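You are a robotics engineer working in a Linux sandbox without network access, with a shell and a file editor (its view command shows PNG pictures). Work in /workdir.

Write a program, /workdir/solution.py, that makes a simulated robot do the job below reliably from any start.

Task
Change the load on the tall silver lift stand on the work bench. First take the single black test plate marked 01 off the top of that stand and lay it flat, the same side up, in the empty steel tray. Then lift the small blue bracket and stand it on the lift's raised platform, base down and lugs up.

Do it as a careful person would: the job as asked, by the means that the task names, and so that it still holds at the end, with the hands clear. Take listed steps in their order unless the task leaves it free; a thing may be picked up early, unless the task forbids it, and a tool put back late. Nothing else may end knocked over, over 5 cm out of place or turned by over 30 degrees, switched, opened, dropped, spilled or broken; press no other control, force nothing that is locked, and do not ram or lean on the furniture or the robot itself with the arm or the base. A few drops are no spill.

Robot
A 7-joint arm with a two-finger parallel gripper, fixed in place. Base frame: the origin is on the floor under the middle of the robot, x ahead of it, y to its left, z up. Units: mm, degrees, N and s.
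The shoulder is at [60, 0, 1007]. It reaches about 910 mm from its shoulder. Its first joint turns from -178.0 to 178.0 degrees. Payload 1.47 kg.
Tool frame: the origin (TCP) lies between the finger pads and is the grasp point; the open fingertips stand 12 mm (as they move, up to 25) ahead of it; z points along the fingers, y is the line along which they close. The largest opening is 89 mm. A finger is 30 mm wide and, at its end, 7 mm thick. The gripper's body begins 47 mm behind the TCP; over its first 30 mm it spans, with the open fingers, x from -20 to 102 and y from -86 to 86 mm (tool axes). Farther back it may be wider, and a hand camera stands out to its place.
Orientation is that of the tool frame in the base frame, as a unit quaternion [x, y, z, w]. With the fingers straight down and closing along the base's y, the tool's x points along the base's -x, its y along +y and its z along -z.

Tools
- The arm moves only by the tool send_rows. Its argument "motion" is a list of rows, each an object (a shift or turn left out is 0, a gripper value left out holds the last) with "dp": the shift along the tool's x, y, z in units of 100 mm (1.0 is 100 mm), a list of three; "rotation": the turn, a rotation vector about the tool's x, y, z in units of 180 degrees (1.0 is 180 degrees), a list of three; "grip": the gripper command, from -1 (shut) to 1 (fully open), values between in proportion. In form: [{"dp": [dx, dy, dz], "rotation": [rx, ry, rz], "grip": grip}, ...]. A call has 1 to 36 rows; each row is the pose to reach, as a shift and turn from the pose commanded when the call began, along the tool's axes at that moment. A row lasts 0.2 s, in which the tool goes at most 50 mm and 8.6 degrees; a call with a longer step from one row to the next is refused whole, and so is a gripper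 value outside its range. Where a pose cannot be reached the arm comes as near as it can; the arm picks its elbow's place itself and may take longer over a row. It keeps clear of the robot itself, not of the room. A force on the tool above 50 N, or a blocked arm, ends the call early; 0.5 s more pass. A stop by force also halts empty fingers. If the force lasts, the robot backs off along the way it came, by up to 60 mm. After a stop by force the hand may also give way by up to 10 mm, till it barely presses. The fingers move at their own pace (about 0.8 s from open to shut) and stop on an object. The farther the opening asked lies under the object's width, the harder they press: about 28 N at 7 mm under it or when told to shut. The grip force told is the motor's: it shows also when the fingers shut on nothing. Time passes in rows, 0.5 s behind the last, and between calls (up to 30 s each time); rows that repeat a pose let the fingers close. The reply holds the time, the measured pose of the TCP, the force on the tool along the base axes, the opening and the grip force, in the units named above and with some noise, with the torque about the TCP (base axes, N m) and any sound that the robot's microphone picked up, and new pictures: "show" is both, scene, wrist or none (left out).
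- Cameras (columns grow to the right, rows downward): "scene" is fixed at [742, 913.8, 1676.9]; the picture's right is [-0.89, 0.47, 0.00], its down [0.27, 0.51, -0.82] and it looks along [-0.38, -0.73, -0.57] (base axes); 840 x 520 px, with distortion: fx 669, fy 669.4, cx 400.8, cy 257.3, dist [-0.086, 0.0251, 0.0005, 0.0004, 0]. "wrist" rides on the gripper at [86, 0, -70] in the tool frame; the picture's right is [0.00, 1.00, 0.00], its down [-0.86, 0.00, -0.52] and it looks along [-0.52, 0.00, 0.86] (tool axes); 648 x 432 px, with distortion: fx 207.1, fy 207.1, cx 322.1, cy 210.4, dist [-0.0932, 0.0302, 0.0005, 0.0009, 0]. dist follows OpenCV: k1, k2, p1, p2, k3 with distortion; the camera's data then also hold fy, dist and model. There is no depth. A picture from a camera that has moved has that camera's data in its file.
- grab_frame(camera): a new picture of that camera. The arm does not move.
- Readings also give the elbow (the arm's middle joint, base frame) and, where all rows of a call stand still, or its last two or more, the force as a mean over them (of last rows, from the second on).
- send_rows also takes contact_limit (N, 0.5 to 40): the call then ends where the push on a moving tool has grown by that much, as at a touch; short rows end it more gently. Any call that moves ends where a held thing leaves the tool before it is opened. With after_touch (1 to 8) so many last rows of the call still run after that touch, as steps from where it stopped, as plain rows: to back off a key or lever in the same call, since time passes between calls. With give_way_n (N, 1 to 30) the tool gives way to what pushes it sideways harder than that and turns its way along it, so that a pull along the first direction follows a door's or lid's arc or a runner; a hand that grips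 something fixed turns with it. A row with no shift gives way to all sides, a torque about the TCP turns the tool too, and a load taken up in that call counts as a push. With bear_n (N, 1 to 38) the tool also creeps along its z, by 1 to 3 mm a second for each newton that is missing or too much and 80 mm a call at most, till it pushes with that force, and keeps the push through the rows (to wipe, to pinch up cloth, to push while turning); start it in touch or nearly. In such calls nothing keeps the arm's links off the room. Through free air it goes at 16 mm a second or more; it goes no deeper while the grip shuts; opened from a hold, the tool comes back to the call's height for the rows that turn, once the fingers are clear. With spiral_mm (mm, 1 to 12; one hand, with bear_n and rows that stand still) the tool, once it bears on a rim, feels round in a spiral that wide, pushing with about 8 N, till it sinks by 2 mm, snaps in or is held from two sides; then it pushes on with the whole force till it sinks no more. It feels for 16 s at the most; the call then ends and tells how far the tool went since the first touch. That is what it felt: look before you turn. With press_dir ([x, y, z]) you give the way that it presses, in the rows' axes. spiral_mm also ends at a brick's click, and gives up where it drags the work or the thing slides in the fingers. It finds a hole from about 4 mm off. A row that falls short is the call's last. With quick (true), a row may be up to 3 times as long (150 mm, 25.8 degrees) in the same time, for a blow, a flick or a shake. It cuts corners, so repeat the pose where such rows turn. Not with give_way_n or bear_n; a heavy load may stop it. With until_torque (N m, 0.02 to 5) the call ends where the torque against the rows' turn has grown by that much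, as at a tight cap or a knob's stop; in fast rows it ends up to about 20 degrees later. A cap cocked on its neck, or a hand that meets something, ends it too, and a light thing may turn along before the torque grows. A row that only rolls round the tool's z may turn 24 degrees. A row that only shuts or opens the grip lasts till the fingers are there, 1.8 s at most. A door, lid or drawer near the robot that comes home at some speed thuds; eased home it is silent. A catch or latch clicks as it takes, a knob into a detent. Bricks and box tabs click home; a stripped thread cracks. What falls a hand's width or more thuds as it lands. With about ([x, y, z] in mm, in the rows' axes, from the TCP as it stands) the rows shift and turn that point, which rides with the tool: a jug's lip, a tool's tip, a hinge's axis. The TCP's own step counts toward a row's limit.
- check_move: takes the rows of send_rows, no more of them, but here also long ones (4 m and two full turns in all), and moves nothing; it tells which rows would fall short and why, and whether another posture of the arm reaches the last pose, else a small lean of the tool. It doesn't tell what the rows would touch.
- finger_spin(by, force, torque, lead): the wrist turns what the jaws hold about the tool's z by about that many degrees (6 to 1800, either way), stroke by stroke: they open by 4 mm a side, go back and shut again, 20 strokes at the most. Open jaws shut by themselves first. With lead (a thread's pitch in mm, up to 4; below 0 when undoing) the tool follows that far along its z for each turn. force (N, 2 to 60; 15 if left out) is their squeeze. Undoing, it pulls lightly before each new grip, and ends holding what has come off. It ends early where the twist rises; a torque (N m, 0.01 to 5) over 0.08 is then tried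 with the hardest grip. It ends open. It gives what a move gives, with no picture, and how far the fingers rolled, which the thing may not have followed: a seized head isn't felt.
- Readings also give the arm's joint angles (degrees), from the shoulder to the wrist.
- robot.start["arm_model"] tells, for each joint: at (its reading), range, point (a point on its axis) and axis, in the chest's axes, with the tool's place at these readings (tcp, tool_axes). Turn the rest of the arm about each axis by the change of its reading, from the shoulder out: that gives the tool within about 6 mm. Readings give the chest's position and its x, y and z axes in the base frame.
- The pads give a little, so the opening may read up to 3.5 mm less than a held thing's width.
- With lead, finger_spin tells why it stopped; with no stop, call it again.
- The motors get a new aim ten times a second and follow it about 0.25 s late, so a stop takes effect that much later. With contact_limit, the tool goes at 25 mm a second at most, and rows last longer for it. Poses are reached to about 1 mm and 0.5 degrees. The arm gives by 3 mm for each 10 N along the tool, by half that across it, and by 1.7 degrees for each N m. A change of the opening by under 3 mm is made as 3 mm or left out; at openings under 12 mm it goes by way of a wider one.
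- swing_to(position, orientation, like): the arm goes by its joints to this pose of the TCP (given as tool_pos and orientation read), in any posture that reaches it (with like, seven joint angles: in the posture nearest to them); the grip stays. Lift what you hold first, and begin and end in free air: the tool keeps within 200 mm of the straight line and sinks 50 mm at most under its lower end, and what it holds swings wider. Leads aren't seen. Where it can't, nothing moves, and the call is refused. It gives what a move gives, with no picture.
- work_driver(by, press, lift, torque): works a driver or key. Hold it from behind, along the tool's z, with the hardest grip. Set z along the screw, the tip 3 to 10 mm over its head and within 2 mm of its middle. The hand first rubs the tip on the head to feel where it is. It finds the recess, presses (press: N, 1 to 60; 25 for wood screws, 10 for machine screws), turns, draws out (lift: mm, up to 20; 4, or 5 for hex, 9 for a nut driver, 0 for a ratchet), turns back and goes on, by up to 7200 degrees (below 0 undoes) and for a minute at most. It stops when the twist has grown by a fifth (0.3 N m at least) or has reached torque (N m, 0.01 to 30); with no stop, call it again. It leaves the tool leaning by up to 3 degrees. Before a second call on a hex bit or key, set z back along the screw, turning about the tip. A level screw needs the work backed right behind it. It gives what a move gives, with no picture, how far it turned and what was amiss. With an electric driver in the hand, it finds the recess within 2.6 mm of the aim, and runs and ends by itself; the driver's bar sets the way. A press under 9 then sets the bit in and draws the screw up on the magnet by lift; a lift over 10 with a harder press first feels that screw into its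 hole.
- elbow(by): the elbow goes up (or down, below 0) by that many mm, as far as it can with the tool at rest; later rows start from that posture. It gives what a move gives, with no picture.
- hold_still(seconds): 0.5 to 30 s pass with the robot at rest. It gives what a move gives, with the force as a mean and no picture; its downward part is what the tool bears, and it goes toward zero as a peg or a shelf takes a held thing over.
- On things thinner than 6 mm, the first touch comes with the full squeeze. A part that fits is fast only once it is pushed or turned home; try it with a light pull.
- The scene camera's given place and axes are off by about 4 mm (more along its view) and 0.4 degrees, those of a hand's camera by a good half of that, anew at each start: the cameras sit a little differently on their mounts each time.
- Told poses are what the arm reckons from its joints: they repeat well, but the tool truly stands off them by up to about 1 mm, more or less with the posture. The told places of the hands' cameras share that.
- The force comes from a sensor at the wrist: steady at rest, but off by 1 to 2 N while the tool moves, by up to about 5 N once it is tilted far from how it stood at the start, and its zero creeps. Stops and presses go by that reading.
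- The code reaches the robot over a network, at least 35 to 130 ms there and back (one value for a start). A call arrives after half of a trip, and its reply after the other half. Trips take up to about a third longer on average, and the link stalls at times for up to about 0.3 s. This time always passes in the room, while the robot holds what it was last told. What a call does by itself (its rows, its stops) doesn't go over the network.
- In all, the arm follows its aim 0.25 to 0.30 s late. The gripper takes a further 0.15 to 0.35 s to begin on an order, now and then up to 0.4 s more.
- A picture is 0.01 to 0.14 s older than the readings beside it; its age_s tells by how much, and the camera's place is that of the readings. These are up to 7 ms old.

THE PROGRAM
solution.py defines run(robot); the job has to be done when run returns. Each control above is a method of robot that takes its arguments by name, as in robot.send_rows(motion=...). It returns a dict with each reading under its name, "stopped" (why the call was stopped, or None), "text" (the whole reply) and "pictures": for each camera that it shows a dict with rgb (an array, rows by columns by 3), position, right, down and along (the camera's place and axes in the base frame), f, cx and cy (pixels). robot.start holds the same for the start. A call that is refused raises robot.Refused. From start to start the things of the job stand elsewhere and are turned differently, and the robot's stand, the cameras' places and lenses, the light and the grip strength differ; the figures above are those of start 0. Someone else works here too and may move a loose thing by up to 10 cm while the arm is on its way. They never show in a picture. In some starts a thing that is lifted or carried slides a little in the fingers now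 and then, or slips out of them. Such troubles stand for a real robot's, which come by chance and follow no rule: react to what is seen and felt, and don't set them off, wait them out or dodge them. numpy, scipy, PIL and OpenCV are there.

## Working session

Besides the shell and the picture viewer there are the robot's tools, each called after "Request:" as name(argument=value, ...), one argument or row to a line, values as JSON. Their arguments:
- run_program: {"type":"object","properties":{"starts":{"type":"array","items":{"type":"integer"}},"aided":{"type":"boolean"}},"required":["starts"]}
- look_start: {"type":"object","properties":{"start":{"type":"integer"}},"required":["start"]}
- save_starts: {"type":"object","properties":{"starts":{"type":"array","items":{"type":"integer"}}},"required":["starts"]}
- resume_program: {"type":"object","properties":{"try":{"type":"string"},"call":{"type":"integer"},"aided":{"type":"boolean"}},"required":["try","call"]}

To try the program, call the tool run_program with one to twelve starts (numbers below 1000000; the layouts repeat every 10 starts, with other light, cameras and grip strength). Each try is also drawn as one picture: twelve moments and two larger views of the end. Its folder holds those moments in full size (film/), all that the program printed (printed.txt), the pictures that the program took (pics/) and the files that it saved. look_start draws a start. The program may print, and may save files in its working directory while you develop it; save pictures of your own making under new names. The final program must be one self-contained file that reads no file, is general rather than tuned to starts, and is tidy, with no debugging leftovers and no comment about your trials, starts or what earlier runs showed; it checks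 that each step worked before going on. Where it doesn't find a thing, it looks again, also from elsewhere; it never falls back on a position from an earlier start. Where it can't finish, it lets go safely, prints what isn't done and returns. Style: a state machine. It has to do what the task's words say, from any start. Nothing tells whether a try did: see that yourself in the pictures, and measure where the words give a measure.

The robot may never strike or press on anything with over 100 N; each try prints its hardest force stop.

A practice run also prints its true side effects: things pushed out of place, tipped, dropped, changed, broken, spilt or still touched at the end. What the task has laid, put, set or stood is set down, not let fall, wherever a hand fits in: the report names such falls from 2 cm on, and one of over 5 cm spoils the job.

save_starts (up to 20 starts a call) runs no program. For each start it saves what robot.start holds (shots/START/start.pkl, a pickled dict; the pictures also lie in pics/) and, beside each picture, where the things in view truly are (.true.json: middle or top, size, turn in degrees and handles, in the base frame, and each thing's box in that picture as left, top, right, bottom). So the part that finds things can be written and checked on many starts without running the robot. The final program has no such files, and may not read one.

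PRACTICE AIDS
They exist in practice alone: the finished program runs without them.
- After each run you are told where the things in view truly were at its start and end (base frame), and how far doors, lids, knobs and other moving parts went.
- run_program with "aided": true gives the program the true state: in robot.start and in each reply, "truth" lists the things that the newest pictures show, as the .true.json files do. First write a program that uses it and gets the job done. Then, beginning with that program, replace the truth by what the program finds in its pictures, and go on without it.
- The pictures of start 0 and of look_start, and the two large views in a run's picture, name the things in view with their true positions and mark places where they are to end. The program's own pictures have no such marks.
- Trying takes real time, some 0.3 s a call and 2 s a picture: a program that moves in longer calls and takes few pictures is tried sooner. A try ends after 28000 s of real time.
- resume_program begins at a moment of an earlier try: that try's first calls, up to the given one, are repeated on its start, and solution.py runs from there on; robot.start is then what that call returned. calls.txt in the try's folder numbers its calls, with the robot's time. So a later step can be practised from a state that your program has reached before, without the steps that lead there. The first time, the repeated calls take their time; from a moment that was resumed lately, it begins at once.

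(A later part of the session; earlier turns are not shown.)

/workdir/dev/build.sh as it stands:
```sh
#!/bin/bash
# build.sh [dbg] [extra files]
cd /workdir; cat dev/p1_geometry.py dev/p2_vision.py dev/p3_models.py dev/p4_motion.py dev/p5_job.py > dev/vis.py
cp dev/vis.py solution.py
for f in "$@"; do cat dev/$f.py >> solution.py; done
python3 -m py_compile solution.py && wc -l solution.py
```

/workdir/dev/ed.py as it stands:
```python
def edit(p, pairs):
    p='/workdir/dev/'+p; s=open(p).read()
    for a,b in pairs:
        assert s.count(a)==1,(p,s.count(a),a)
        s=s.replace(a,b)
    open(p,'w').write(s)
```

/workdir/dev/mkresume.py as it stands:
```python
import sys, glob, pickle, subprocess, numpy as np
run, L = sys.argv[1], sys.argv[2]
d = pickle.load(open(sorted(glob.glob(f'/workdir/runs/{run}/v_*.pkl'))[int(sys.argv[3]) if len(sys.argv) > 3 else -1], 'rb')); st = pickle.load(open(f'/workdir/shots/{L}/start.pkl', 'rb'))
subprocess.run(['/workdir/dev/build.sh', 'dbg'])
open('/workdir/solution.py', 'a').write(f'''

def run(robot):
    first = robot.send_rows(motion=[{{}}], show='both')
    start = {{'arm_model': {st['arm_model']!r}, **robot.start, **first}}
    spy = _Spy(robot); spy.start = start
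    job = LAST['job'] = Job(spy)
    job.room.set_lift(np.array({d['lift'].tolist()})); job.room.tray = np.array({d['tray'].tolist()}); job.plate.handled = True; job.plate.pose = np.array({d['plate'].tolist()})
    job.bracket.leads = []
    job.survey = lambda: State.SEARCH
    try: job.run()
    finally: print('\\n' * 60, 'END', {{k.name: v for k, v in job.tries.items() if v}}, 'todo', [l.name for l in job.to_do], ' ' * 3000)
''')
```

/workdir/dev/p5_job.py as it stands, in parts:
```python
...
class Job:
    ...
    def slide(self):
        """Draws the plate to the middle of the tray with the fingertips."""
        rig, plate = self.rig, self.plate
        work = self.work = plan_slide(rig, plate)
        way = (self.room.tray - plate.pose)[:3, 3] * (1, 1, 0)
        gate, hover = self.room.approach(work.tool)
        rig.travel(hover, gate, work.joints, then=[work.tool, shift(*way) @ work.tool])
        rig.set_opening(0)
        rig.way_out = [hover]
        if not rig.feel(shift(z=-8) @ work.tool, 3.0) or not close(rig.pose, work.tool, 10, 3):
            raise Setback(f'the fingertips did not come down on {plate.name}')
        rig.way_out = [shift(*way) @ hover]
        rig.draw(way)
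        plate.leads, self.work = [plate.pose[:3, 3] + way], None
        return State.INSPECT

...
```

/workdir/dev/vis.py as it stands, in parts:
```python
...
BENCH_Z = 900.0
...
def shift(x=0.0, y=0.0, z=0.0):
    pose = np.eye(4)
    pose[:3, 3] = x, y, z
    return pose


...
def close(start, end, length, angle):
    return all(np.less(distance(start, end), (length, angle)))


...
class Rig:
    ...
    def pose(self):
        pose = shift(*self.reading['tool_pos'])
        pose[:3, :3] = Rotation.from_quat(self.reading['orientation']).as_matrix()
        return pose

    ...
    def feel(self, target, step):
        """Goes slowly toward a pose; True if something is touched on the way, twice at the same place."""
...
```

```bash
cd /workdir && cat dev/p3_models.py
```

```text
# ---------------------------------------------------------------- the arm and the room

class Arm:
    """Kinematics for many postures at once."""

    def __init__(self, start):
        model = start['arm_model']
        chest, tool = shift(*start['chest position']), shift(*model['tcp'])
        chest[:3, :3], tool[:3, :3] = np.transpose(start['chest axes']), np.transpose(model['tool_axes'])
        self.tool = chest @ tool
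        self.tool[:3, :3] = Rotation.from_matrix(self.tool[:3, :3]).as_matrix()
        self.points = apply(chest, np.array(model['point'], float))
        self.axes = np.array(model['axis']) @ chest[:3, :3].T
        self.axes /= np.linalg.norm(self.axes, axis=1, keepdims=True)
        self.zero = np.array(model['at'], float)
        self.low, self.high = np.array(model['range'], float).T
        self.low[3] = 35.0                                     # keeps the elbow from stretching out
        self.shoulder = self.points[1]

    def forward(self, joints):
        """The tool's poses, and a point on and the direction of each joint's axis."""
        frames = np.tile(np.eye(4), (len(joints), 1, 1))
        points, axes = [], []
        for point, axis, angles in zip(self.points, self.axes, np.radians(joints - self.zero).T):
            points.append(frames[:, :3, :3] @ point + frames[:, :3, 3])
            axes.append(frames[:, :3, :3] @ axis)
            step = np.tile(np.eye(4), (len(joints), 1, 1))
            step[:, :3, :3] = Rotation.from_rotvec(np.outer(angles, axis)).as_matrix()
            step[:, :3, 3] = point - step[:, :3, :3] @ point
            frames = frames @ step
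        return frames @ self.tool, np.stack(points, 1), np.stack(axes, 1)

    def strain(self, joints):
        """Cost of each joint's angle: high near its limits, and for an elbow or wrist turned aside."""
        margin = np.maximum(np.minimum(joints - self.low, self.high - joints), 0)
        return 2 * np.exp(-margin / 10) + (joints / 90) ** 2 * np.array([0, 0, 0.6, 0, 0.1, 0, 0])

    def solve(self, poses, joints, rounds):
        """Postures near the given ones that reach the poses, and whether each does so within the limits."""
        for left in range(rounds, -1, -1):
            tools, points, axes = self.forward(joints)
            twist = Rotation.from_matrix(poses[:, :3, :3] @ np.swapaxes(tools[:, :3, :3], 1, 2)).as_rotvec()
            error = np.c_[(poses - tools)[:, :3, 3] / 250, twist]
            if left == 0:
                break
            rates = np.concatenate([np.cross(axes, tools[:, None, :3, 3] - points) / 250, axes], 2)
            ease = np.clip(self.strain(joints - 1) - self.strain(joints + 1), -0.05, 0.05) * (left > 3)
            wanted = error - (ease[:, None] @ rates)[:, 0]
            gains = np.linalg.solve(np.swapaxes(rates, 1, 2) @ rates + 1e-3 * np.eye(6), wanted[..., None])
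            step = np.degrees(ease + (rates @ gains)[..., 0])
            joints = joints + step * 25 / np.maximum(abs(step).max(1, keepdims=True), 25)
            joints[:, ::2] = (joints[:, ::2] + 180) % 360 - 180
            joints[:, 1::2] = np.clip(joints[:, 1::2], self.low[1::2], self.high[1::2])
        inside = np.minimum(joints - self.low, self.high - joints).min(1) > 5
        return joints, inside & (abs(error).max(1) < 0.01)

    def seeds(self, poses):
        """Postures to start from, several for each pose: the elbow up and the wrist in different ways."""
        wrists = list(itertools.product((0, 90, 170, -90), (60, -60)))
        joints = np.array([[heading(pose[:3, 3] - 200 * pose[:3, 2] - self.shoulder), 0, 0, 110, *wrist, 0]
                           for pose in poses for wrist in wrists], float)
        left = np.swapaxes(self.forward(joints)[0][:, :3, :3], 1, 2) @ np.repeat(poses, len(wrists), 0)[:, :3, :3]
        joints[:, 6] = np.degrees(np.arctan2(left[:, 1, 0] - left[:, 0, 1], left[:, 0, 0] + left[:, 1, 1]))
        return joints.reshape(len(poses), len(wrists), 7)

    def follow(self, poses, joints):
        """The postures on straight ways through poses, or None where the arm cannot follow them smoothly."""
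        path = [joints]
        for start, end in zip(poses, poses[1:]):
            length, angle = distance(start, end)
            for pose in between(start, end, np.linspace(0, 1, int(max(length / 20, angle / 7)) + 2)):
                solved, reached = self.solve(pose[None], path[-1][None], 5)
                if not reached[0] or abs(solved[0] - path[-1]).max() > 60:
                    return None
                path.append(solved[0])

    def raised(self, joints):
        """A posture with the same wrist, but with the elbow up and the hand drawn in and high."""
        wrist = self.forward(joints[None])[1][0, 5]
        return np.r_[heading(wrist - self.shoulder), -25, 0, 90, joints[4:]]

    def spheres(self, joints):
        """Centres and radii of spheres that cover the arm from the hand's flange to the elbow."""
        tools, points, _ = self.forward(joints)
        elbow, wrist = points[:, 3:4], points[:, 5:6]
        forearm = wrist + np.linspace(0, 1, 6)[:, None] * (elbow - wrist)
        flange = apply(tools, np.array([[0, 0, -150.0], [0, 0, -200], [0, 0, -247]]))
        return np.concatenate([flange, forearm], 1), np.array([52, 52, 55] + [65] * 6)


@functools.lru_cache(maxsize=None)
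def hand_spheres(opening):
    """Points that fill the hand, and the room that each of them needs."""
    fingers = np.vstack([filled(part, 5) for part in finger_shape(opening)])
    rest = np.vstack([filled(part, 15) for part in hand_shape(opening)])
    return np.vstack([fingers, rest]), np.r_[np.zeros(len(fingers)), np.full(len(rest), 4.0)]


class Room:
    """What is known of the bench: the lift, the tray, and where other things lie."""
    CELL, REACH = 3.0, 900.0

    def __init__(self, shoulder):
        self.shoulder = shoulder
        self.facing = 0.0                              # the direction in which the work lies
        self.lift = self.tray = None
        self.mishaps = []                              # poses of the tool where picking or putting went wrong
        self.grid = level_grid(shoulder, self.REACH, self.CELL, BENCH_Z)
        self.seen = np.zeros(self.grid.shape[:2], bool)
        self.bare = np.zeros_like(self.seen)
        self.heights = np.zeros(self.seen.shape)
        self.inland = np.zeros(self.seen.shape)        # distance from the bench's edge

    @property
    def middle(self):
        """The middle of the part of the bench that the arm works on."""
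        return np.r_[self.shoulder[:2] + polar(400, self.facing), BENCH_Z]

    def nearest_first(self, spots):
        """Those of some spots that lie in that part of the bench, from its middle outward."""
        return sorted((spot for spot in spots if np.linalg.norm(spot - self.middle) < 500),
                      key=lambda spot: np.linalg.norm(spot - self.middle))

    def set_lift(self, platform):
        """Takes a level pose on the platform's top, of which any side may face the robot."""
        self.facing, yaw = heading(platform[:3, 3] - self.shoulder), heading(platform[:3, 0])
        self.lift = shift(*platform[:3, 3]) @ turn('z', yaw + 90 * np.round((self.facing - yaw) / 90))

    def at_lift(self, pose):
        return self.lift is not None and bool(np.linalg.norm((pose - self.lift)[:3, 3]) < 90)

    def tray_margin(self, points):
        """How far points lie inside of the tray's outer edge."""
        return (np.array(TRAY_SIZE) / 2 - abs(apply(np.linalg.inv(self.tray), points)[..., :2])).min(-1)

    def level_at(self, spot):
        """Height of the surface that a thing at this spot would lie on."""
        if self.at_lift(shift(*spot)):
            return self.lift[2, 3]
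        return BENCH_Z + TRAY_FLOOR * (self.tray is not None and self.tray_margin(spot[None])[0] > 0)

    def forget(self):
        self.seen[:] = self.bare[:] = False

    def note(self, view):
        pixels = view.project(self.grid)
        visible = view.sample(view.visible, pixels) > 0.99
        self.seen |= visible
        self.bare |= visible & (view.sample(view.bench, pixels) > 0.99)

    def face_bench(self):
        """Takes the work to lie toward the near part of the bench."""
        offsets = (self.grid - self.shoulder)[..., :2]
        near = np.uint8(self.bare & (np.linalg.norm(offsets, axis=-1) < 600))
        self.facing = heading(offsets[cv2.morphologyEx(near, cv2.MORPH_OPEN, self.disc(70)) > 0].sum(0))

    def cells(self, points):
        index = np.round((points[..., :2] - self.grid[0, 0, :2]) / self.CELL).astype(int)
        return np.clip(index, 0, len(self.grid) - 1)

    def footprint(self, shape, pose, grow):
        mask = np.zeros(self.seen.shape, np.uint8)
        cv2.fillConvexPoly(mask, cv2.convexHull(np.int32(self.cells(apply(pose, np.vstack(shape))))), 1)
        return cv2.dilate(mask, self.disc(2 * grow)) > 0

    def disc(self, diameter):
        return cv2.getStructuringElement(cv2.MORPH_ELLIPSE, (int(diameter / self.CELL) // 2 * 2 + 1,) * 2)

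    def update(self, shape, pose, thin_things=True):
        """Makes the height map, without the thing in hand. Other things are taken to be the taller the wider."""
        self.bare |= self.footprint(shape, pose, 6) & (pose[2, 3] < BENCH_Z + 60)
        if self.tray is not None:
            self.bare |= self.footprint(TRAY_SHAPE, self.tray, 9)
        top = np.zeros(self.seen.shape, np.uint8)
        if self.bare.any():
            cv2.fillConvexPoly(top, cv2.convexHull(cv2.findNonZero(np.uint8(self.bare))), 1)
        self.inland = cv2.distanceTransform(top, cv2.DIST_L2, 5) * self.CELL
        things = np.uint8(self.seen & ~self.bare & (self.inland > 15))
        self.heights[:] = 0
        for width, height in ((6, 9 * thin_things), (24, 45), (100, 120)):
            self.heights[cv2.morphologyEx(things, cv2.MORPH_OPEN, self.disc(width)) > 0] = height
        if self.tray is not None:
            margin = self.tray_margin(self.grid)
            self.heights[margin > -4] = TRAY_RIM
            self.heights[margin > 6] = TRAY_FLOOR

    def over_bench(self, poses):
        column, row = self.cells(poses[..., :3, 3]).T
        return bool(np.all(self.inland[row, column] > 30))

    def mishaps_at(self, tool):
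        return sum(np.linalg.norm((tool - other)[:3, 3]) < 25 and abs(tool[:3, 1] @ other[:3, 1]) > 0.9
                   for other in self.mishaps)

    def clearance(self, points, radii):
        """For each set of spheres, the least gap to the bench, the things on it and the lift."""
        column, row = np.moveaxis(self.cells(points), -1, 0)
        gaps = points[..., 2] - BENCH_Z - self.heights[row, column]
        if self.lift is not None:
            local = apply(np.linalg.inv(self.lift), points)
            near = abs(local[..., :2]).max(-1) < 220
            for low, high in LIFT_BOXES:
                outside = np.maximum(low - local[near], local[near] - high)
                gaps[near] = np.minimum(gaps[near], np.linalg.norm(np.maximum(outside, 0), axis=1)
                                        + np.minimum(outside.max(1), 0))
        return (gaps - radii).min(-1)

    def free_spots(self, near):
        """A few well separated places on the bare bench, handy for the arm and not far from a given one."""
        room = cv2.distanceTransform(np.uint8(self.bare & (self.heights == 0)), cv2.DIST_L2, 5) * self.CELL
        radius = np.linalg.norm((self.grid - self.shoulder)[..., :2], axis=-1)
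        merit = np.minimum(room, 110) - 0.25 * abs(radius - 440) - 0.1 * np.linalg.norm(self.grid - near, axis=-1)
        return [self.grid[cell] for cell in peaks(np.where(room < 62, -np.inf, merit), self.grid, -np.inf, 80)]

    def gate_over(self, pose):
        """A pose over a low one that is high enough to travel from, and out from under the lift."""
        gate = shift(z=max(0.0, TRAVEL_Z - pose[2, 3])) @ pose
        if self.lift is not None and pose[2, 3] < TRAVEL_Z - 20:
            away = (pose - self.lift)[:2, 3]
            gate[:2, 3] += away * max(0.0, 210 / np.linalg.norm(away) - 1)
        return gate

    def approach(self, tool, back=0.0):
        """The poses passed on the way to a grip: the gate, out in the open, and the hover over it or that far back."""
        up = np.array([0, 0, 1.0]) - tool[2, 1] * tool[:3, 1]
        if self.at_lift(tool):
            hover = shift(*32 * up) @ tool
            return shift(*-125 * self.lift[:3, 0] + (0, 0, 10)) @ hover, hover
        hover = shift(*65 * up - back * np.cross(up, tool[:3, 1])) @ tool
        return self.gate_over(hover), hover


# ---------------------------------------------------------------- the two loads

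@dataclass
class Grip:
    tool: np.ndarray       # the tool's pose in the load's frame
    width: float
    opening: float         # before and after the hold
    cost: float


def pad_points(tool, width):
    return apply(tool, filled(finger_shape(width)[0], 1.0))


def plate_grips():
    """Grips on two opposite edges; the farther the fingertips reach past the plate, the safer the hold."""
    grips = []
    for tilt, depth, off in itertools.product((*range(-60, 30, 15), *range(30, 66, 5)), (12, 6, -0.4), (0, -18, 18)):
        pad = pad_points(leaning(0, tilt), PLATE_SIZE)
        rise = -PLATE_THICK / 2 - depth - pad[:, 2].min()
        touching = abs(pad[:, 2] + rise) < PLATE_THICK / 2
        tool = shift(off - pad[touching, 0].mean(), 0, rise) @ leaning(0, tilt)
        cost = 0.2 / np.sqrt(touching.mean()) + 0.25 * (12 - depth) + abs(tilt) / 60 + abs(off) / 12
        grips += [Grip(turn('x', flip) @ turn('z', yaw) @ tool, PLATE_SIZE, 85.8, cost)
                  for flip in (0, 180) for yaw in range(0, 360, 90)]
    return grips


def bracket_grips():
    """Grips that close on the faces of the lugs or, less gladly, on other parts of the bracket."""
    def faces(x, y, z):
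        return (z < 24.5) & (abs(x) < 15) | (np.hypot(x, z - 24.5) < 13.5)

    def flanks(x, y, z):
        return (z < 23) & (abs(abs(y) - 10.5) < 3.5) & (not np.any((z < 10) & (abs(y) < 16)))

    def ends(x, y, z):
        return (abs(z - 4) < 4) & (abs(y) < 14)

    def crowns(x, y, z):
        return (abs(x) < 4) & (abs(abs(y) - 10.5) < 3.5)

    kinds = [(faces, shift(z=23), 28, 0), (flanks, shift(z=26) @ turn('z', 90), 32, 1.5),
             (ends, shift(z=4) @ turn('z', 90), 70, 3), (crowns, shift(z=19) @ turn('x', 90), 38, 3)]
    grips = []
    for (touching, aim, width, cost), tilt, depth in itertools.product(
            kinds, (*range(-170, 181, 10), 35, 45, 55), (14, 10, 5, 0)):
        tool = aim @ leaning(0, tilt) @ shift(z=depth - fingertip_z(width))
        share = touching(*pad_points(tool, width).T).mean()
        if share > 0.02:
            cost += 0.5 / np.sqrt(share) + abs(tilt) / 60 + (14 - depth) / 15
            grips += [Grip(turn('z', yaw) @ tool, width, width + 16, cost) for yaw in (0, 180)]
    return grips


class Load:
    """What is known of a thing that is to be moved."""

    def __init__(self, grips):
        self.grips = grips
        self.pose = None
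        self.leads = []            # places to look for it, the likeliest first
        self.handled = False       # the fingers have closed on it
        self.set_down = False      # it was last let go of where it belongs
        self.reseatings = 0        # how often it was found there without that


class Plate(Load):
    """Its origin is its middle, and its z axis comes out of the marked face."""
    name = 'the test plate'
    task = 'lay the test plate in the tray, the same side up'
    shape, size, cue = PLATE_SHAPE, (PLATE_SIZE, PLATE_SIZE), 'colour'

    def __init__(self):
        super().__init__(plate_grips())

    def sightings(self, views, room):
        planes = [shift(*room.middle + (0, 0, height)) for height in (6, 18)]
        flat = [pose[:3, 3] for score, pose in match_rectangles(views, self.size, self.cue, planes, 450) if score > 0.4]
        return flat + room.nearest_first(dark_spots(views, room.middle + (0, 0, 15), 450))

    def locate(self, views, middle):
        """Looks for the plate near a place on a surface, first lying there and then leaning on something."""
        lying = [shift(*middle + (0, 0, height)) for height in (5, 12, 20)]
        pose = find_rectangle(self.shape, self.size, views, self.cue, LOOSE, lying, 170)
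        if pose is not None or middle[2] > TRAVEL_Z:
            return pose
        leaning_planes = [shift(*spot[:2], middle[2] + 5 + polar(40, tilt)[1]) @ turn('z', azimuth) @ turn('y', tilt)
                          for spot in dark_spots(views, middle + (0, 0, 20), 170)
                          for tilt in (22, 45) for azimuth in range(0, 360, 45)]
        return find_rectangle(self.shape, self.size, views, self.cue, LOOSE, leaning_planes, 90)

    def recognise(self, views, spot, room):
        if room.at_lift(shift(*spot)) and fit_outline(PLATFORM_SHAPE, room.lift, views, 'colour', SLIDING, 3).good(0.8):
            return None            # the platform is bare
        pose = self.locate(views, np.r_[spot[:2], room.level_at(spot)])
        if pose is None:
            return None
        level = room.level_at(pose[:3, 3])
        flat = shift(*pose[:2, 3], level + PLATE_THICK / 2) @ turn('z', heading(pose[:3, 0]))
        flat, free = (fit_outline(self.shape, guess, views, self.cue, freedom, 4)
                      for guess, freedom in ((flat, SLIDING), (pose, LOOSE)))
        pose = flat.pose if flat.support > free.support - (0.2 if room.at_lift(pose) else 0.04) else free.pose
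        if not -5 < lowest(self.shape, pose) - level < 50:
            return None
        if any(shows_mark(view, pose) for view in views):
            return pose
        return pose @ turn('x', 180) if pose[2, 3] > level + 1 else None

    def seat(self, room):
        return room.tray

    def goals(self, room):
        return [(room.tray @ shift(x, 0, TRAY_FLOOR + PLATE_THICK / 2) @ turn('z', yaw), abs(x) / 60)
                for x in (0, -30, 30) for yaw in range(0, 360, 90)]

    def halfway_lies(self):
        """Ways to put it down for a new grip: face up, or else on an edge, leaning so as to settle face up."""
        return [[resting(self.shape, np.eye(4), 0)],
                [shift(x=35) @ resting(self.shape, turn('y', 76) @ turn('z', yaw), 0) for yaw in range(0, 360, 90)]]

    def is_placed(self, room):
        return (slope(self.pose) < 4 and room.tray_margin(apply(self.pose, self.shape[0])).min() > 0
                and self.pose[2, 3] < BENCH_Z + TRAY_FLOOR + PLATE_THICK + 2)


class Bracket(Load):
    """Its origin is the middle of its base's underside; x runs along the base and z toward the lugs."""
    name = 'the blue bracket'
    task = "stand the blue bracket on the lift's platform"
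    shape, cue = BRACKET_SHAPE, 'warmth'

    def __init__(self):
        super().__init__(bracket_grips())

    def sightings(self, views, room):
        return room.nearest_first([spot for view in views for spot in blue_spots(view, BENCH_Z + 17)])

    def recognise(self, views, spot, room):
        level = room.level_at(spot)
        spots = [min(found, key=lambda other: np.linalg.norm(other - spot))
                 for found in (blue_spots(view, level + 17) for view in views) if found]
        if not spots or np.linalg.norm(np.mean(spots, 0) - spot) > 250:
            return None
        spot = np.mean(spots, 0)
        overlap, pose = match_bracket(views, spot, room.level_at(spot))
        return pose if overlap > 0.58 else None

    def seat(self, room):
        return room.lift

    def goals(self, room):
        return [(room.lift @ turn('z', yaw), 0.0) for yaw in range(0, 360, 90)]

    def halfway_lies(self):
        """Ways to put it down for a new grip: on its base, or so near to that that it settles there."""
        return [[np.eye(4)], [resting(self.shape, turn('y', tilt), 0) for tilt in (-50, -35, -20, 20, 35, 50)]]

    def is_placed(self, room):
        x, y, z = difference(room.lift, self.pose)[0]
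        return slope(self.pose) < 8 and max(abs(x), abs(y)) < 18 and abs(z) < 6
```

```bash
cd /workdir/dev && python3 - <<'E'
from ed import edit
edit('p5_job.py',[('''        """Draws the plate to the middle of the tray with the fingertips."""
''','''        """Presses the plate flat with the fingertips and draws it toward the middle of the tray."""
'''),
('''        way = (self.room.tray - plate.pose)[:3, 3] * (1, 1, 0)
''','''        way = (self.room.tray - plate.pose)[:3, 3] * (1, 1, 0)
        way *= 25 / max(np.linalg.norm(way), 25)
'''),
('''        if not rig.feel(shift(z=-8) @ work.tool, 3.0) or not close(rig.pose, work.tool, 10, 3):
''','''        if not rig.feel(shift(z=BENCH_Z - plate.pose[2, 3]) @ work.tool, 3.0):
''')])
E
cd /workdir && python3 dev/mkresume.py 028_start78 8
```

```text
1710 solution.py
```

Request:
resume_program(
  try="028_start78",
  call=36,
  aided=true,
)

```text
start 78: the program ran to its end; ended at 194 s after 86 calls; force stops 0; side effects: none; picture: runs/031_start78/film.png
truly, at the start (base frame, mm): black test plate middle [597.0, 514.0, 1216.0], turned -43.0 degrees; parts tray top [204.0, 421.0, 903.0], turned 170.0 degrees; small blue bracket middle [321.0, 270.0, 919.0], turned -34.0 degrees; lift platen top top [597.0, 514.0, 1213.0], turned -45.0 degrees
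truly, at the end (base frame, mm): black test plate middle [224.0, 419.0, 906.0], turned 3.0 degrees; parts tray top [215.0, 422.0, 903.0], turned 170.0 degrees; small blue bracket middle [597.0, 514.0, 1232.0], turned -135.0 degrees; lift platen top top [597.0, 514.0, 1213.0], turned -45.0 degrees; lift platen middle [597.0, 514.0, 1181.0], slid to 99.6 (shut 0.0, open 100.0)
truly, parts that move: lift platen slides from 0 (shut) to 100 (open) mm: 99.7 at the start, 99.6 to 99.7 on the way, 99.6 at the end; air start button slides from 0 (shut) to 3 (open) mm: -0 at the start, -0 to -0 on the way, -0 at the end; air vent button slides from 0 (shut) to 3 (open) mm: -0 at the start, -0 to -0 on the way, -0 at the end; pusher slides from 0 (shut) to 112 (open) mm: 0 at the start, 0 to 0 on the way, 0 at the end; lift lever turns from -25 (shut) to 25 (open) degrees: 25 at the start, 25 to 25 on the way, 25 at the end
```

```bash
cd /workdir && grep -v '^\s*$' runs/031_start78/printed.txt | cut -c1-220 | head -120; cat runs/031_start78/calls.txt | cut -c1-160 | sed -n 36,70p
```

```text
>> search
    view 001 
    send_ n=7 t=63.0 p=[251.4, 305.4, 1370.9] F=[0.1, 0.1, -0.2] w=88.8 J=[28, -36, 15, 95, 14, 80, -5] L=99.7 
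    view 002 
      fit refit_tray yellow support 0.99 seen 0.99 moved [0.3 0.1]
   tray [202.6 423.1 900. ] yaw 170.4 slope 0.0  TRUE [204.0, 421.0, 903.0] 170.0 tilt None None lift [ 594.8  514.4 1212.3] yaw 47.4 slope 0.0
<< search cpu 3.1 the test plate [269.2 423.9 914.7] yaw 74.9 slope 14.2 TRUE [271.0, 424.0, 917.0] -16.0 tilt 14 [904.0, 929.0]
>> inspect
    send_ n=15 t=70.0 p=[249.6, 386.0, 1020.4] F=[-0.2, 0.2, -0.2] w=88.8 J=[41, -34, 23, 150, 27, 28, -20] L=99.7 
    view 003 
    send_ n=7 t=72.6 p=[279.5, 448.9, 1028.3] F=[0.1, 0.0, -0.1] w=88.8 J=[30, 5, 35, 102, -3, 74, 2] L=99.7 
    view 004 
      fit refit_tray yellow support 0.84 seen 0.88 moved [2.9 0.1]
   tray [203.5 420.3 900. ] yaw 170.6 slope 0.0  TRUE [204.0, 421.0, 903.0] 170.0 tilt None None lift [ 594.8  514.4 1212.3] yaw 47.4 slope 0.0
      fit <genexpr> colour support 0.76 seen 1.00 moved [1.4 0. ]
      fit <genexpr> colour support 0.97 seen 1.00 moved [0.4 1. ]
<< inspect cpu 1.6 the test plate [268.9 424.  915.6] yaw 75.0 slope 15.1 TRUE [271.0, 424.0, 917.0] -16.0 tilt 14 [904.0, 929.0]
>> pick
<< pick cpu 1.0 the test plate [268.9 424.  915.6] yaw 75.0 slope 15.1 TRUE [271.0, 424.0, 917.0] -16.0 tilt 14 [904.0, 929.0]
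PICK: there is no way to grip the test plate
>> slide
    send_ n=5 t=76.5 p=[277.1, 431.2, 1009.6] F=[-0.1, 0.5, -0.3] w=88.8 J=[29, -7, 34, 119, 1, 58, 18] L=99.7 
    send_ n=2 t=78.8 p=[276.9, 430.8, 1009.6] F=[0.1, 0.4, -0.1] w=0.0 J=[29, -7, 34, 119, 1, 58, 18] L=99.7 
    send_ n=27 t=84.8 p=[276.6, 432.2, 934.8] F=[-0.2, -0.3, 1.0] w=0.0 J=[29, -2, 35, 127, -3, 45, 21] L=99.7 stopped in row 27: the force on the tool changed b
    send_ n=1 t=85.6 p=[276.4, 432.1, 938.1] F=[-0.1, 0.1, -0.2] w=0.0 J=[29, -2, 35, 127, -2, 46, 21] L=99.7 
    send_ n=7 t=87.2 p=[276.4, 431.3, 934.9] F=[-0.4, 0.1, 0.3] w=0.0 J=[29, -2, 36, 128, -3, 45, 22] L=99.7 stopped in row 5: the force on the tool changed by
    send_ n=13 t=90.4 p=[253.8, 430.9, 934.9] F=[1.9, -0.3, 5.3] w=0.0 J=[30, -5, 37, 130, -2, 44, 23] L=99.7 
<< slide cpu 0.1 the test plate [268.9 424.  915.6] yaw 75.0 slope 15.1 TRUE [225.0, 419.0, 906.0] 3.0 tilt 0 [904.0, 909.0]
>> inspect
    send_ n=5 t=92.2 p=[249.9, 429.1, 1006.6] F=[0.1, 0.0, -0.2] w=0.0 J=[31, -10, 35, 122, 3, 57, 19] L=99.7 
    send_ n=7 t=94.4 p=[226.4, 382.6, 1017.7] F=[-0.1, 0.3, -0.4] w=0.0 J=[48, -36, 18, 153, 24, 28, -18] L=99.7 
    send_ n=2 t=96.4 p=[226.5, 382.4, 1018.6] F=[0.0, 0.3, -0.3] w=88.8 J=[48, -36, 18, 153, 24, 28, -18] L=99.7 
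    view 005 
    send_ n=7 t=98.9 p=[253.8, 444.0, 1025.2] F=[0.2, 0.6, -0.1] w=88.8 J=[38, 1, 29, 106, -1, 73, 1] L=99.7 
    view 006 
      fit refit_tray yellow support 0.99 seen 0.90 moved [9.1 0.4]
   tray [212.6 421.1 900. ] yaw 170.2 slope 0.0  TRUE [214.0, 422.0, 903.0] 170.0 tilt None None lift [ 594.8  514.4 1212.3] yaw 47.4 slope 0.0
      fit <genexpr> colour support 1.00 seen 1.00 moved [0.1 0.1]
      fit <genexpr> colour support 1.00 seen 1.00 moved [0. 0.]
<< inspect cpu 1.4 the test plate [221.9 418.3 905.5] yaw 3.5 slope 0.0 TRUE [224.0, 419.0, 906.0] 3.0 tilt 0 [904.0, 909.0]
>> pick
   PLAN pick az 94 tilt 0 width 80.0 at [ 0.   0.  13.3] cost 3.79 J [ 64.  -6.   4. 101.   0.  84. -25.]
    send_ n=6 t=102.3 p=[221.3, 418.0, 983.5] F=[0.0, 0.1, -0.3] w=88.8 J=[39, -5, 29, 119, 3, 66, -27] L=99.7 
    send_ n=2 t=103.3 p=[221.3, 418.0, 983.5] F=[-0.1, 0.2, -0.1] w=85.6 J=[39, -5, 29, 119, 3, 66, -27] L=99.7 
    view 007 
      fit refit_load colour support 0.98 seen 1.00 moved [0.2 0.2]
<< refit_load cpu 0.1 the test plate [221.8 418.5 905.5] yaw 3.4 slope 0.0 TRUE [224.0, 419.0, 906.0] 3.0 tilt 0 [904.0, 909.0]
    send_ n=7 t=105.5 p=[222.5, 418.9, 958.0] F=[0.0, 0.2, -0.3] w=85.6 J=[39, -4, 29, 122, 2, 61, -26] L=99.7 
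    send_ n=20 t=110.1 p=[221.7, 417.9, 918.6] F=[0.0, 0.1, -0.1] w=85.6 J=[39, -1, 30, 126, 0, 55, -24] L=99.7 
    send_ n=2 t=112.3 p=[221.6, 418.2, 919.6] F=[0.0, -0.1, 2.4] w=80.0 J=[39, -1, 30, 126, 0, 55, -24] L=99.7 
    send_ n=5 t=113.9 p=[221.4, 417.7, 930.9] F=[0.0, 0.1, -0.5] w=80.0 J=[39, -2, 30, 125, 1, 57, -25] L=99.7 
<< pick cpu 0.6 the test plate [221.8 418.5 905.5] yaw 3.4 slope 0.0 TRUE [223.0, 418.0, 917.0] 3.0 tilt 0 [915.0, 920.0]
>> lower
    send_ n=1 t=114.7 p=[221.5, 418.7, 928.8] F=[-0.2, 0.2, -0.4] w=80.0 J=[39, -2, 30, 125, 1, 56, -25] L=99.7 
    send_ n=18 t=117.7 p=[221.9, 418.2, 919.8] F=[0.1, 0.3, 0.0] w=80.0 J=[39, -1, 30, 126, 0, 55, -25] L=99.7 stopped in row 12: the force on the tool changed b
    send_ n=1 t=118.5 p=[222.0, 418.4, 922.7] F=[0.1, 0.1, -0.5] w=80.0 J=[39, -1, 30, 126, 0, 55, -25] L=99.7 
    send_ n=12 t=120.2 p=[222.3, 418.6, 919.6] F=[0.0, 0.2, 0.1] w=80.0 J=[39, -1, 30, 126, 0, 55, -25] L=99.7 stopped in row 6: the force on the tool changed by
    send_ n=2 t=121.7 p=[222.3, 418.6, 919.6] F=[0.3, 0.3, 0.0] w=86.1 J=[39, -1, 30, 126, 0, 55, -25] L=99.7 
<< lower cpu 0.0 the test plate [221.8 418.5 905.5] yaw 3.4 slope 0.0 TRUE [224.0, 419.0, 906.0] 3.0 tilt 0 [904.0, 909.0]
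>> check
    send_ n=13 t=124.9 p=[221.5, 417.9, 983.6] F=[0.2, 0.1, 0.0] w=86.1 J=[39, -5, 29, 119, 3, 65, -27] L=99.7 
    view 008 
      fit check colour support 1.00 seen 1.00 moved [0.1 0. ]
      fit refit_tray yellow support 0.80 seen 0.87 moved [1.2 0.1]
   tray [213.8 421.4 900. ] yaw 170.2 slope 0.0  TRUE [215.0, 422.0, 903.0] 170.0 tilt None None lift [ 594.8  514.4 1212.3] yaw 47.4 slope 0.0
<< check cpu 0.1 the test plate [222.  418.5 905.5] yaw 3.4 slope 0.0 TRUE [224.0, 419.0, 906.0] 3.0 tilt 0 [904.0, 909.0]
>> inspect
<< inspect cpu 0.0 the test plate [222.  418.5 905.5] yaw 3.4 slope 0.0 TRUE [224.0, 419.0, 906.0] 3.0 tilt 0 [904.0, 909.0]
>> search
    send_ n=18 t=129.4 p=[283.0, 213.9, 1370.3] F=[-0.1, 0.2, -0.2] w=86.1 J=[26, -42, 6, 99, 12, 84, -9] L=99.7 
    send_ n=2 t=131.0 p=[283.0, 213.9, 1370.3] F=[0.0, 0.3, -0.2] w=88.8 J=[26, -42, 6, 99, 12, 84, -9] L=99.7 
    view 009 
    send_ n=8 t=133.5 p=[449.3, 95.5, 1370.3] F=[0.2, 0.0, -0.2] w=88.8 J=[20, -27, -8, 90, 8, 78, -16] L=99.7 
    view 010 
      fit refit_tray yellow support 1.00 seen 0.84 moved [2.4 0.2]
   tray [212.6 423.5 900. ] yaw 170.3 slope 0.0  TRUE [215.0, 422.0, 903.0] 170.0 tilt None None lift [ 594.8  514.4 1212.3] yaw 47.4 slope 0.0
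>> inspect
    send_ n=16 t=137.9 p=[316.5, 268.9, 1027.8] F=[0.0, 0.2, 0.0] w=88.8 J=[28, -34, 15, 141, 11, 57, -9] L=99.7 
    view 011 
    send_ n=13 t=141.5 p=[313.5, 295.1, 1027.5] F=[0.1, 0.0, 0.0] w=88.8 J=[39, -18, 9, 125, 3, 73, -59] L=99.7 
    view 012 
      fit refit_tray yellow support 0.98 seen 1.00 moved [1.8 0.3]
   tray [212.1 421.8 900. ] yaw 170.0 slope 0.0  TRUE [215.0, 422.0, 903.0] 170.0 tilt None None lift [ 594.8  514.4 1212.3] yaw 47.4 slope 0.0
      match_bracket 0.79 [319.5 270.8 900. ] yaw 146.6 slope 0.0
<< inspect cpu 1.3 the blue bracket [319.5 270.8 900. ] yaw 146.6 slope 0.0 TRUE [321.0, 270.0, 919.0] -34.0 tilt 0 [900.0, 938.0]
>> pick
   PLAN pick az 147 tilt 50 width 28 at [-8.2  0.  29.9] cost 1.89 J [  22.   -3.   -3.  107.   39.  107. -126.]
    send_ n=13 t=149.8 p=[326.2, 267.1, 994.6] F=[-0.3, 0.5, -0.2] w=88.8 J=[38, 1, -18, 120, 39, 94, -136] L=99.7 
    send_ n=2 t=151.6 p=[326.2, 267.1, 994.8] F=[-0.2, 0.4, -0.1] w=44.0 J=[38, 1, -18, 119, 39, 94, -136] L=99.7 
    view 013 
      fit refit_load warmth support 1.00 seen 1.00 moved [0.3 0.2]
<< refit_load cpu 0.1 the blue bracket [319.3 271.  900. ] yaw 146.8 slope 0.0 TRUE [321.0, 270.0, 919.0] -34.0 tilt 0 [900.0, 938.0]
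    send_ n=7 t=153.8 p=[326.6, 265.7, 968.5] F=[-0.1, 0.3, 0.1] w=44.0 J=[38, 3, -17, 121, 39, 92, -138] L=99.7 
    send_ n=20 t=158.4 p=[326.0, 267.3, 930.0] F=[-0.3, 0.3, 0.2] w=44.5 J=[38, 6, -17, 124, 40, 87, -142] L=99.7 
    send_ n=2 t=160.1 p=[325.9, 267.2, 930.1] F=[-0.4, 0.2, 0.4] w=28.0 J=[38, 6, -17, 124, 40, 86, -142] L=99.7 
    send_ n=13 t=163.3 p=[326.4, 266.0, 995.3] F=[0.0, 0.1, -0.7] w=28.0 J=[37, 1, -16, 119, 38, 95, -136] L=99.7 
      fit measure_hold warmth support 0.98 seen 0.38 moved [1.3 0.5]
      fit measure_hold warmth support 0.93 seen 0.39 moved [10.   1.1]
      fit measure_hold warmth support 0.93 seen 0.39 moved [20.6  1.5]
    view 014 held [320.4 269.4 964.3] yaw 147.3 slope 0.8 change [[1.5, 0.0, 0.3], [0.0, -0.5, 0.0]] TRUE [322.0, 270.0, 984.0] -33.0 tilt 0 [965.0, 1003.0]
<< pick cpu 4.3 the blue bracket [319.3 271.  900. ] yaw 146.8 slope 0.0 TRUE [322.0, 270.0, 984.0] -33.0 tilt 0 [965.0, 1003.0]
>> carry
   PLAN place final True [ 590.7  509.3 1243.9] az 47 tilt 49 cost 0.82 J [42. -3.  0. 92.  6. 43. -8.]
    send_ n=20 t=168.6 p=[506.6, 417.0, 1285.3] F=[-0.2, 0.1, -0.7] w=28.0 J=[29, -4, 12, 92, 7, 42, -8] L=99.7 
      fit measure_hold warmth support 0.98 seen 0.40 moved [0.6 1.5]
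      fit measure_hold warmth support 0.98 seen 0.41 moved [10.6  1.6]
      fit measure_hold warmth support 0.98 seen 0.41 moved [21.1  1.6]
    view 015 held [ 511.1  422.5 1254.2] yaw 47.3 slope 1.6 change [[0.3, 0.0, 0.0], [0.0, -1.5, 0.0]] TRUE [513.0, 421.0, 1274.0] -133.0 tilt 2 [1254.0, 1294.0]
      fit refit_platform colour support 1.00 seen 1.00 moved [1.5 2. ]
   tray [212.1 421.8 900. ] yaw 170.0 slope 0.0  TRUE [215.0, 422.0, 903.0] 170.0 tilt None None lift [ 594.9  515.7 1213.1] yaw 45.4 slope 0.0
    send_ n=10 t=171.4 p=[590.3, 510.9, 1277.2] F=[-0.3, 0.2, -0.8] w=28.0 J=[36, 28, 12, 51, -7, 53, 1] L=99.7 
<< carry cpu 0.5 the blue bracket [319.3 271.  900. ] yaw 146.8 slope 0.0 TRUE [597.0, 514.0, 1265.0] -135.0 tilt 1 [1246.0, 1285.0]
>> lower
    send_ n=8 t=173.7 p=[590.9, 510.4, 1253.9] F=[0.1, 0.1, -0.6] w=28.0 J=[36, 25, 12, 59, -7, 49, 2] L=99.7 
    send_ n=18 t=176.9 p=[591.2, 511.5, 1244.2] F=[0.1, 0.5, 0.1] w=28.0 J=[35, 24, 13, 62, -6, 46, 2] L=99.7 stopped in row 13: the force on the tool changed b
    send_ n=1 t=177.7 p=[591.3, 511.5, 1246.8] F=[-0.1, 0.5, -1.0] w=28.0 J=[35, 25, 13, 61, -6, 47, 2] L=99.7 
    send_ n=10 t=179.6 p=[591.0, 510.9, 1244.1] F=[0.0, 0.1, 0.0] w=28.0 J=[35, 24, 13, 62, -6, 46, 2] L=99.6 stopped in row 6: the force on the tool changed by
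    send_ n=2 t=181.0 p=[591.0, 510.9, 1244.1] F=[0.0, 0.3, -0.1] w=43.5 J=[35, 24, 13, 62, -6, 46, 2] L=99.6 
<< lower cpu 0.0 the blue bracket [ 594.9  515.7 1213.1] yaw 45.4 slope 0.0 TRUE [597.0, 514.0, 1232.0] -135.0 tilt 0 [1213.0, 1251.0]
>> check
36 58.8 s grab_frame
37 59.6 s send_rows
38 60.7 s check_move
39 60.7 s grab_frame
40 61.0 s check_move
41 63.0 s send_rows
42 63.1 s grab_frame
43 65.1 s grab_frame
44 66.4 s check_move
45 70.0 s send_rows
46 70.1 s grab_frame
47 70.6 s check_move
48 72.6 s send_rows
49 72.7 s grab_frame
50 74.9 s check_move
51 76.5 s send_rows
52 78.8 s send_rows
53 84.8 s send_rows
54 85.6 s send_rows
55 87.2 s send_rows
56 90.4 s send_rows
57 92.2 s send_rows
58 92.3 s check_move
59 94.4 s send_rows
60 96.4 s send_rows
61 96.5 s grab_frame
62 96.9 s check_move
63 98.9 s send_rows
64 99.0 s grab_frame
65 100.5 s check_move
66 102.3 s send_rows
67 103.3 s send_rows
68 103.4 s grab_frame
69 105.5 s send_rows
70 110.1 s send_rows
```

View /workdir/runs/031_start78/film.png

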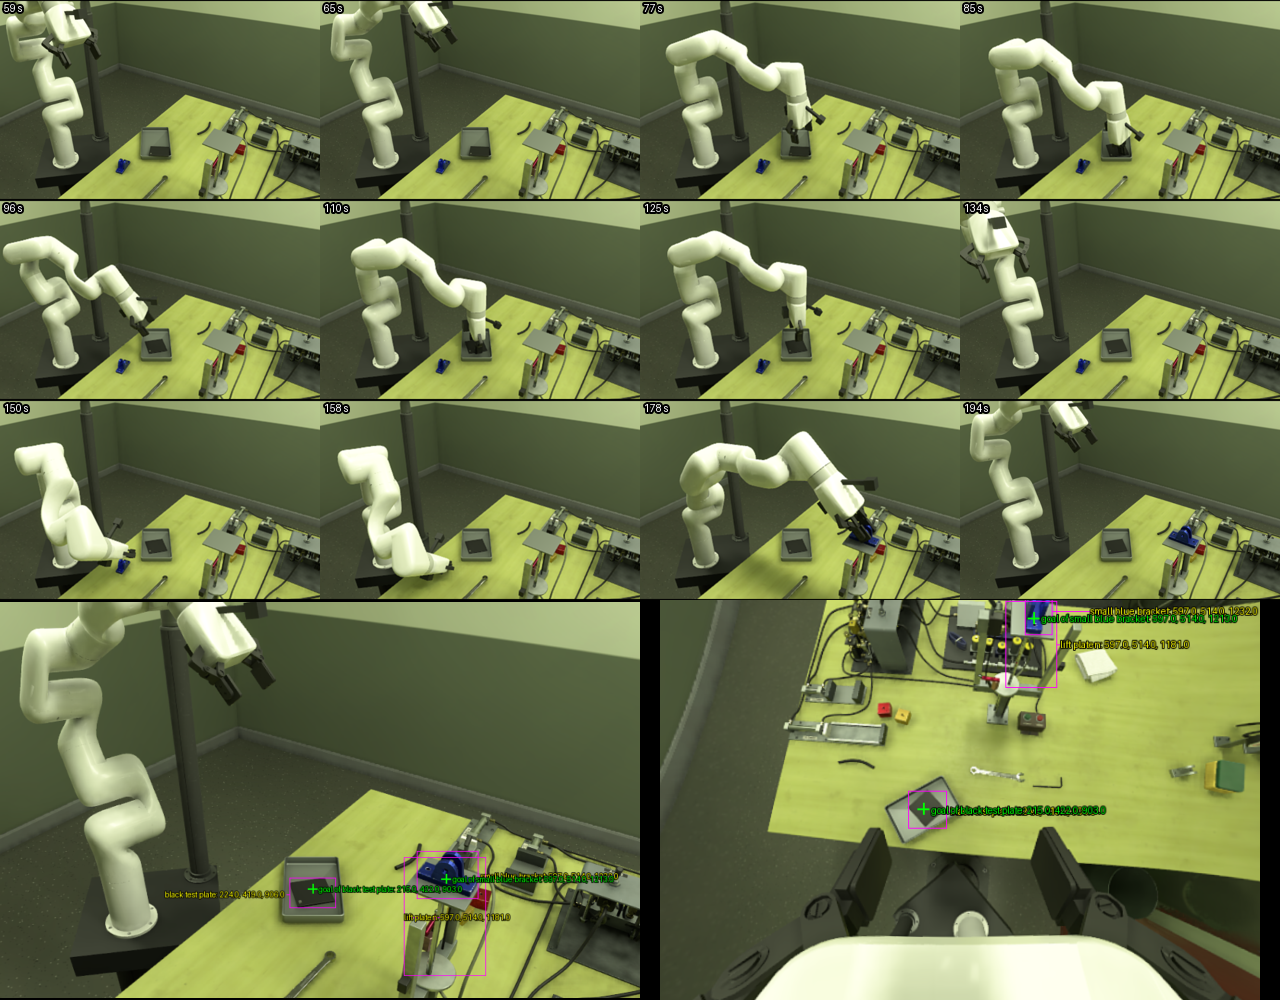

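```bash
cd /workdir && python3 dev/mkresume.py 028_start74 4
```

```text
1710 solution.py
```

Request:
resume_program(
  try="028_start74",
  call=60,
  aided=true,
)

```text
start 74: the program ran to its end; ended at 295 s after 134 calls; force stops 0; side effects: plate was dropped, not set down; picture: runs/032_start74/film.png
truly, at the start (base frame, mm): black test plate middle [561.0, 478.0, 1216.0], turned -43.0 degrees; parts tray top [406.0, 450.0, 903.0], turned 123.0 degrees; small blue bracket middle [573.0, -15.0, 919.0], turned 7.0 degrees; lift platen top top [561.0, 478.0, 1213.0], turned -45.0 degrees
truly, at the end (base frame, mm): black test plate middle [442.0, 439.0, 906.0], turned -58.0 degrees; parts tray top [406.0, 460.0, 903.0], turned 122.0 degrees; small blue bracket middle [562.0, 480.0, 1232.0], turned -135.0 degrees; lift platen top top [561.0, 478.0, 1213.0], turned -45.0 degrees; lift platen middle [561.0, 478.0, 1181.0], slid to 99.6 (shut 0.0, open 100.0)
truly, parts that move: air start button slides from 0 (shut) to 3 (open) mm: -0 at the start, -0 to -0 on the way, -0 at the end; lift platen slides from 0 (shut) to 100 (open) mm: 99.8 at the start, 99.6 to 99.8 on the way, 99.6 at the end; air vent button slides from 0 (shut) to 3 (open) mm: -0 at the start, -0 to -0 on the way, -0 at the end; lift lever turns from -25 (shut) to 25 (open) degrees: 25 at the start, 25 to 25 on the way, 25 at the end
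```

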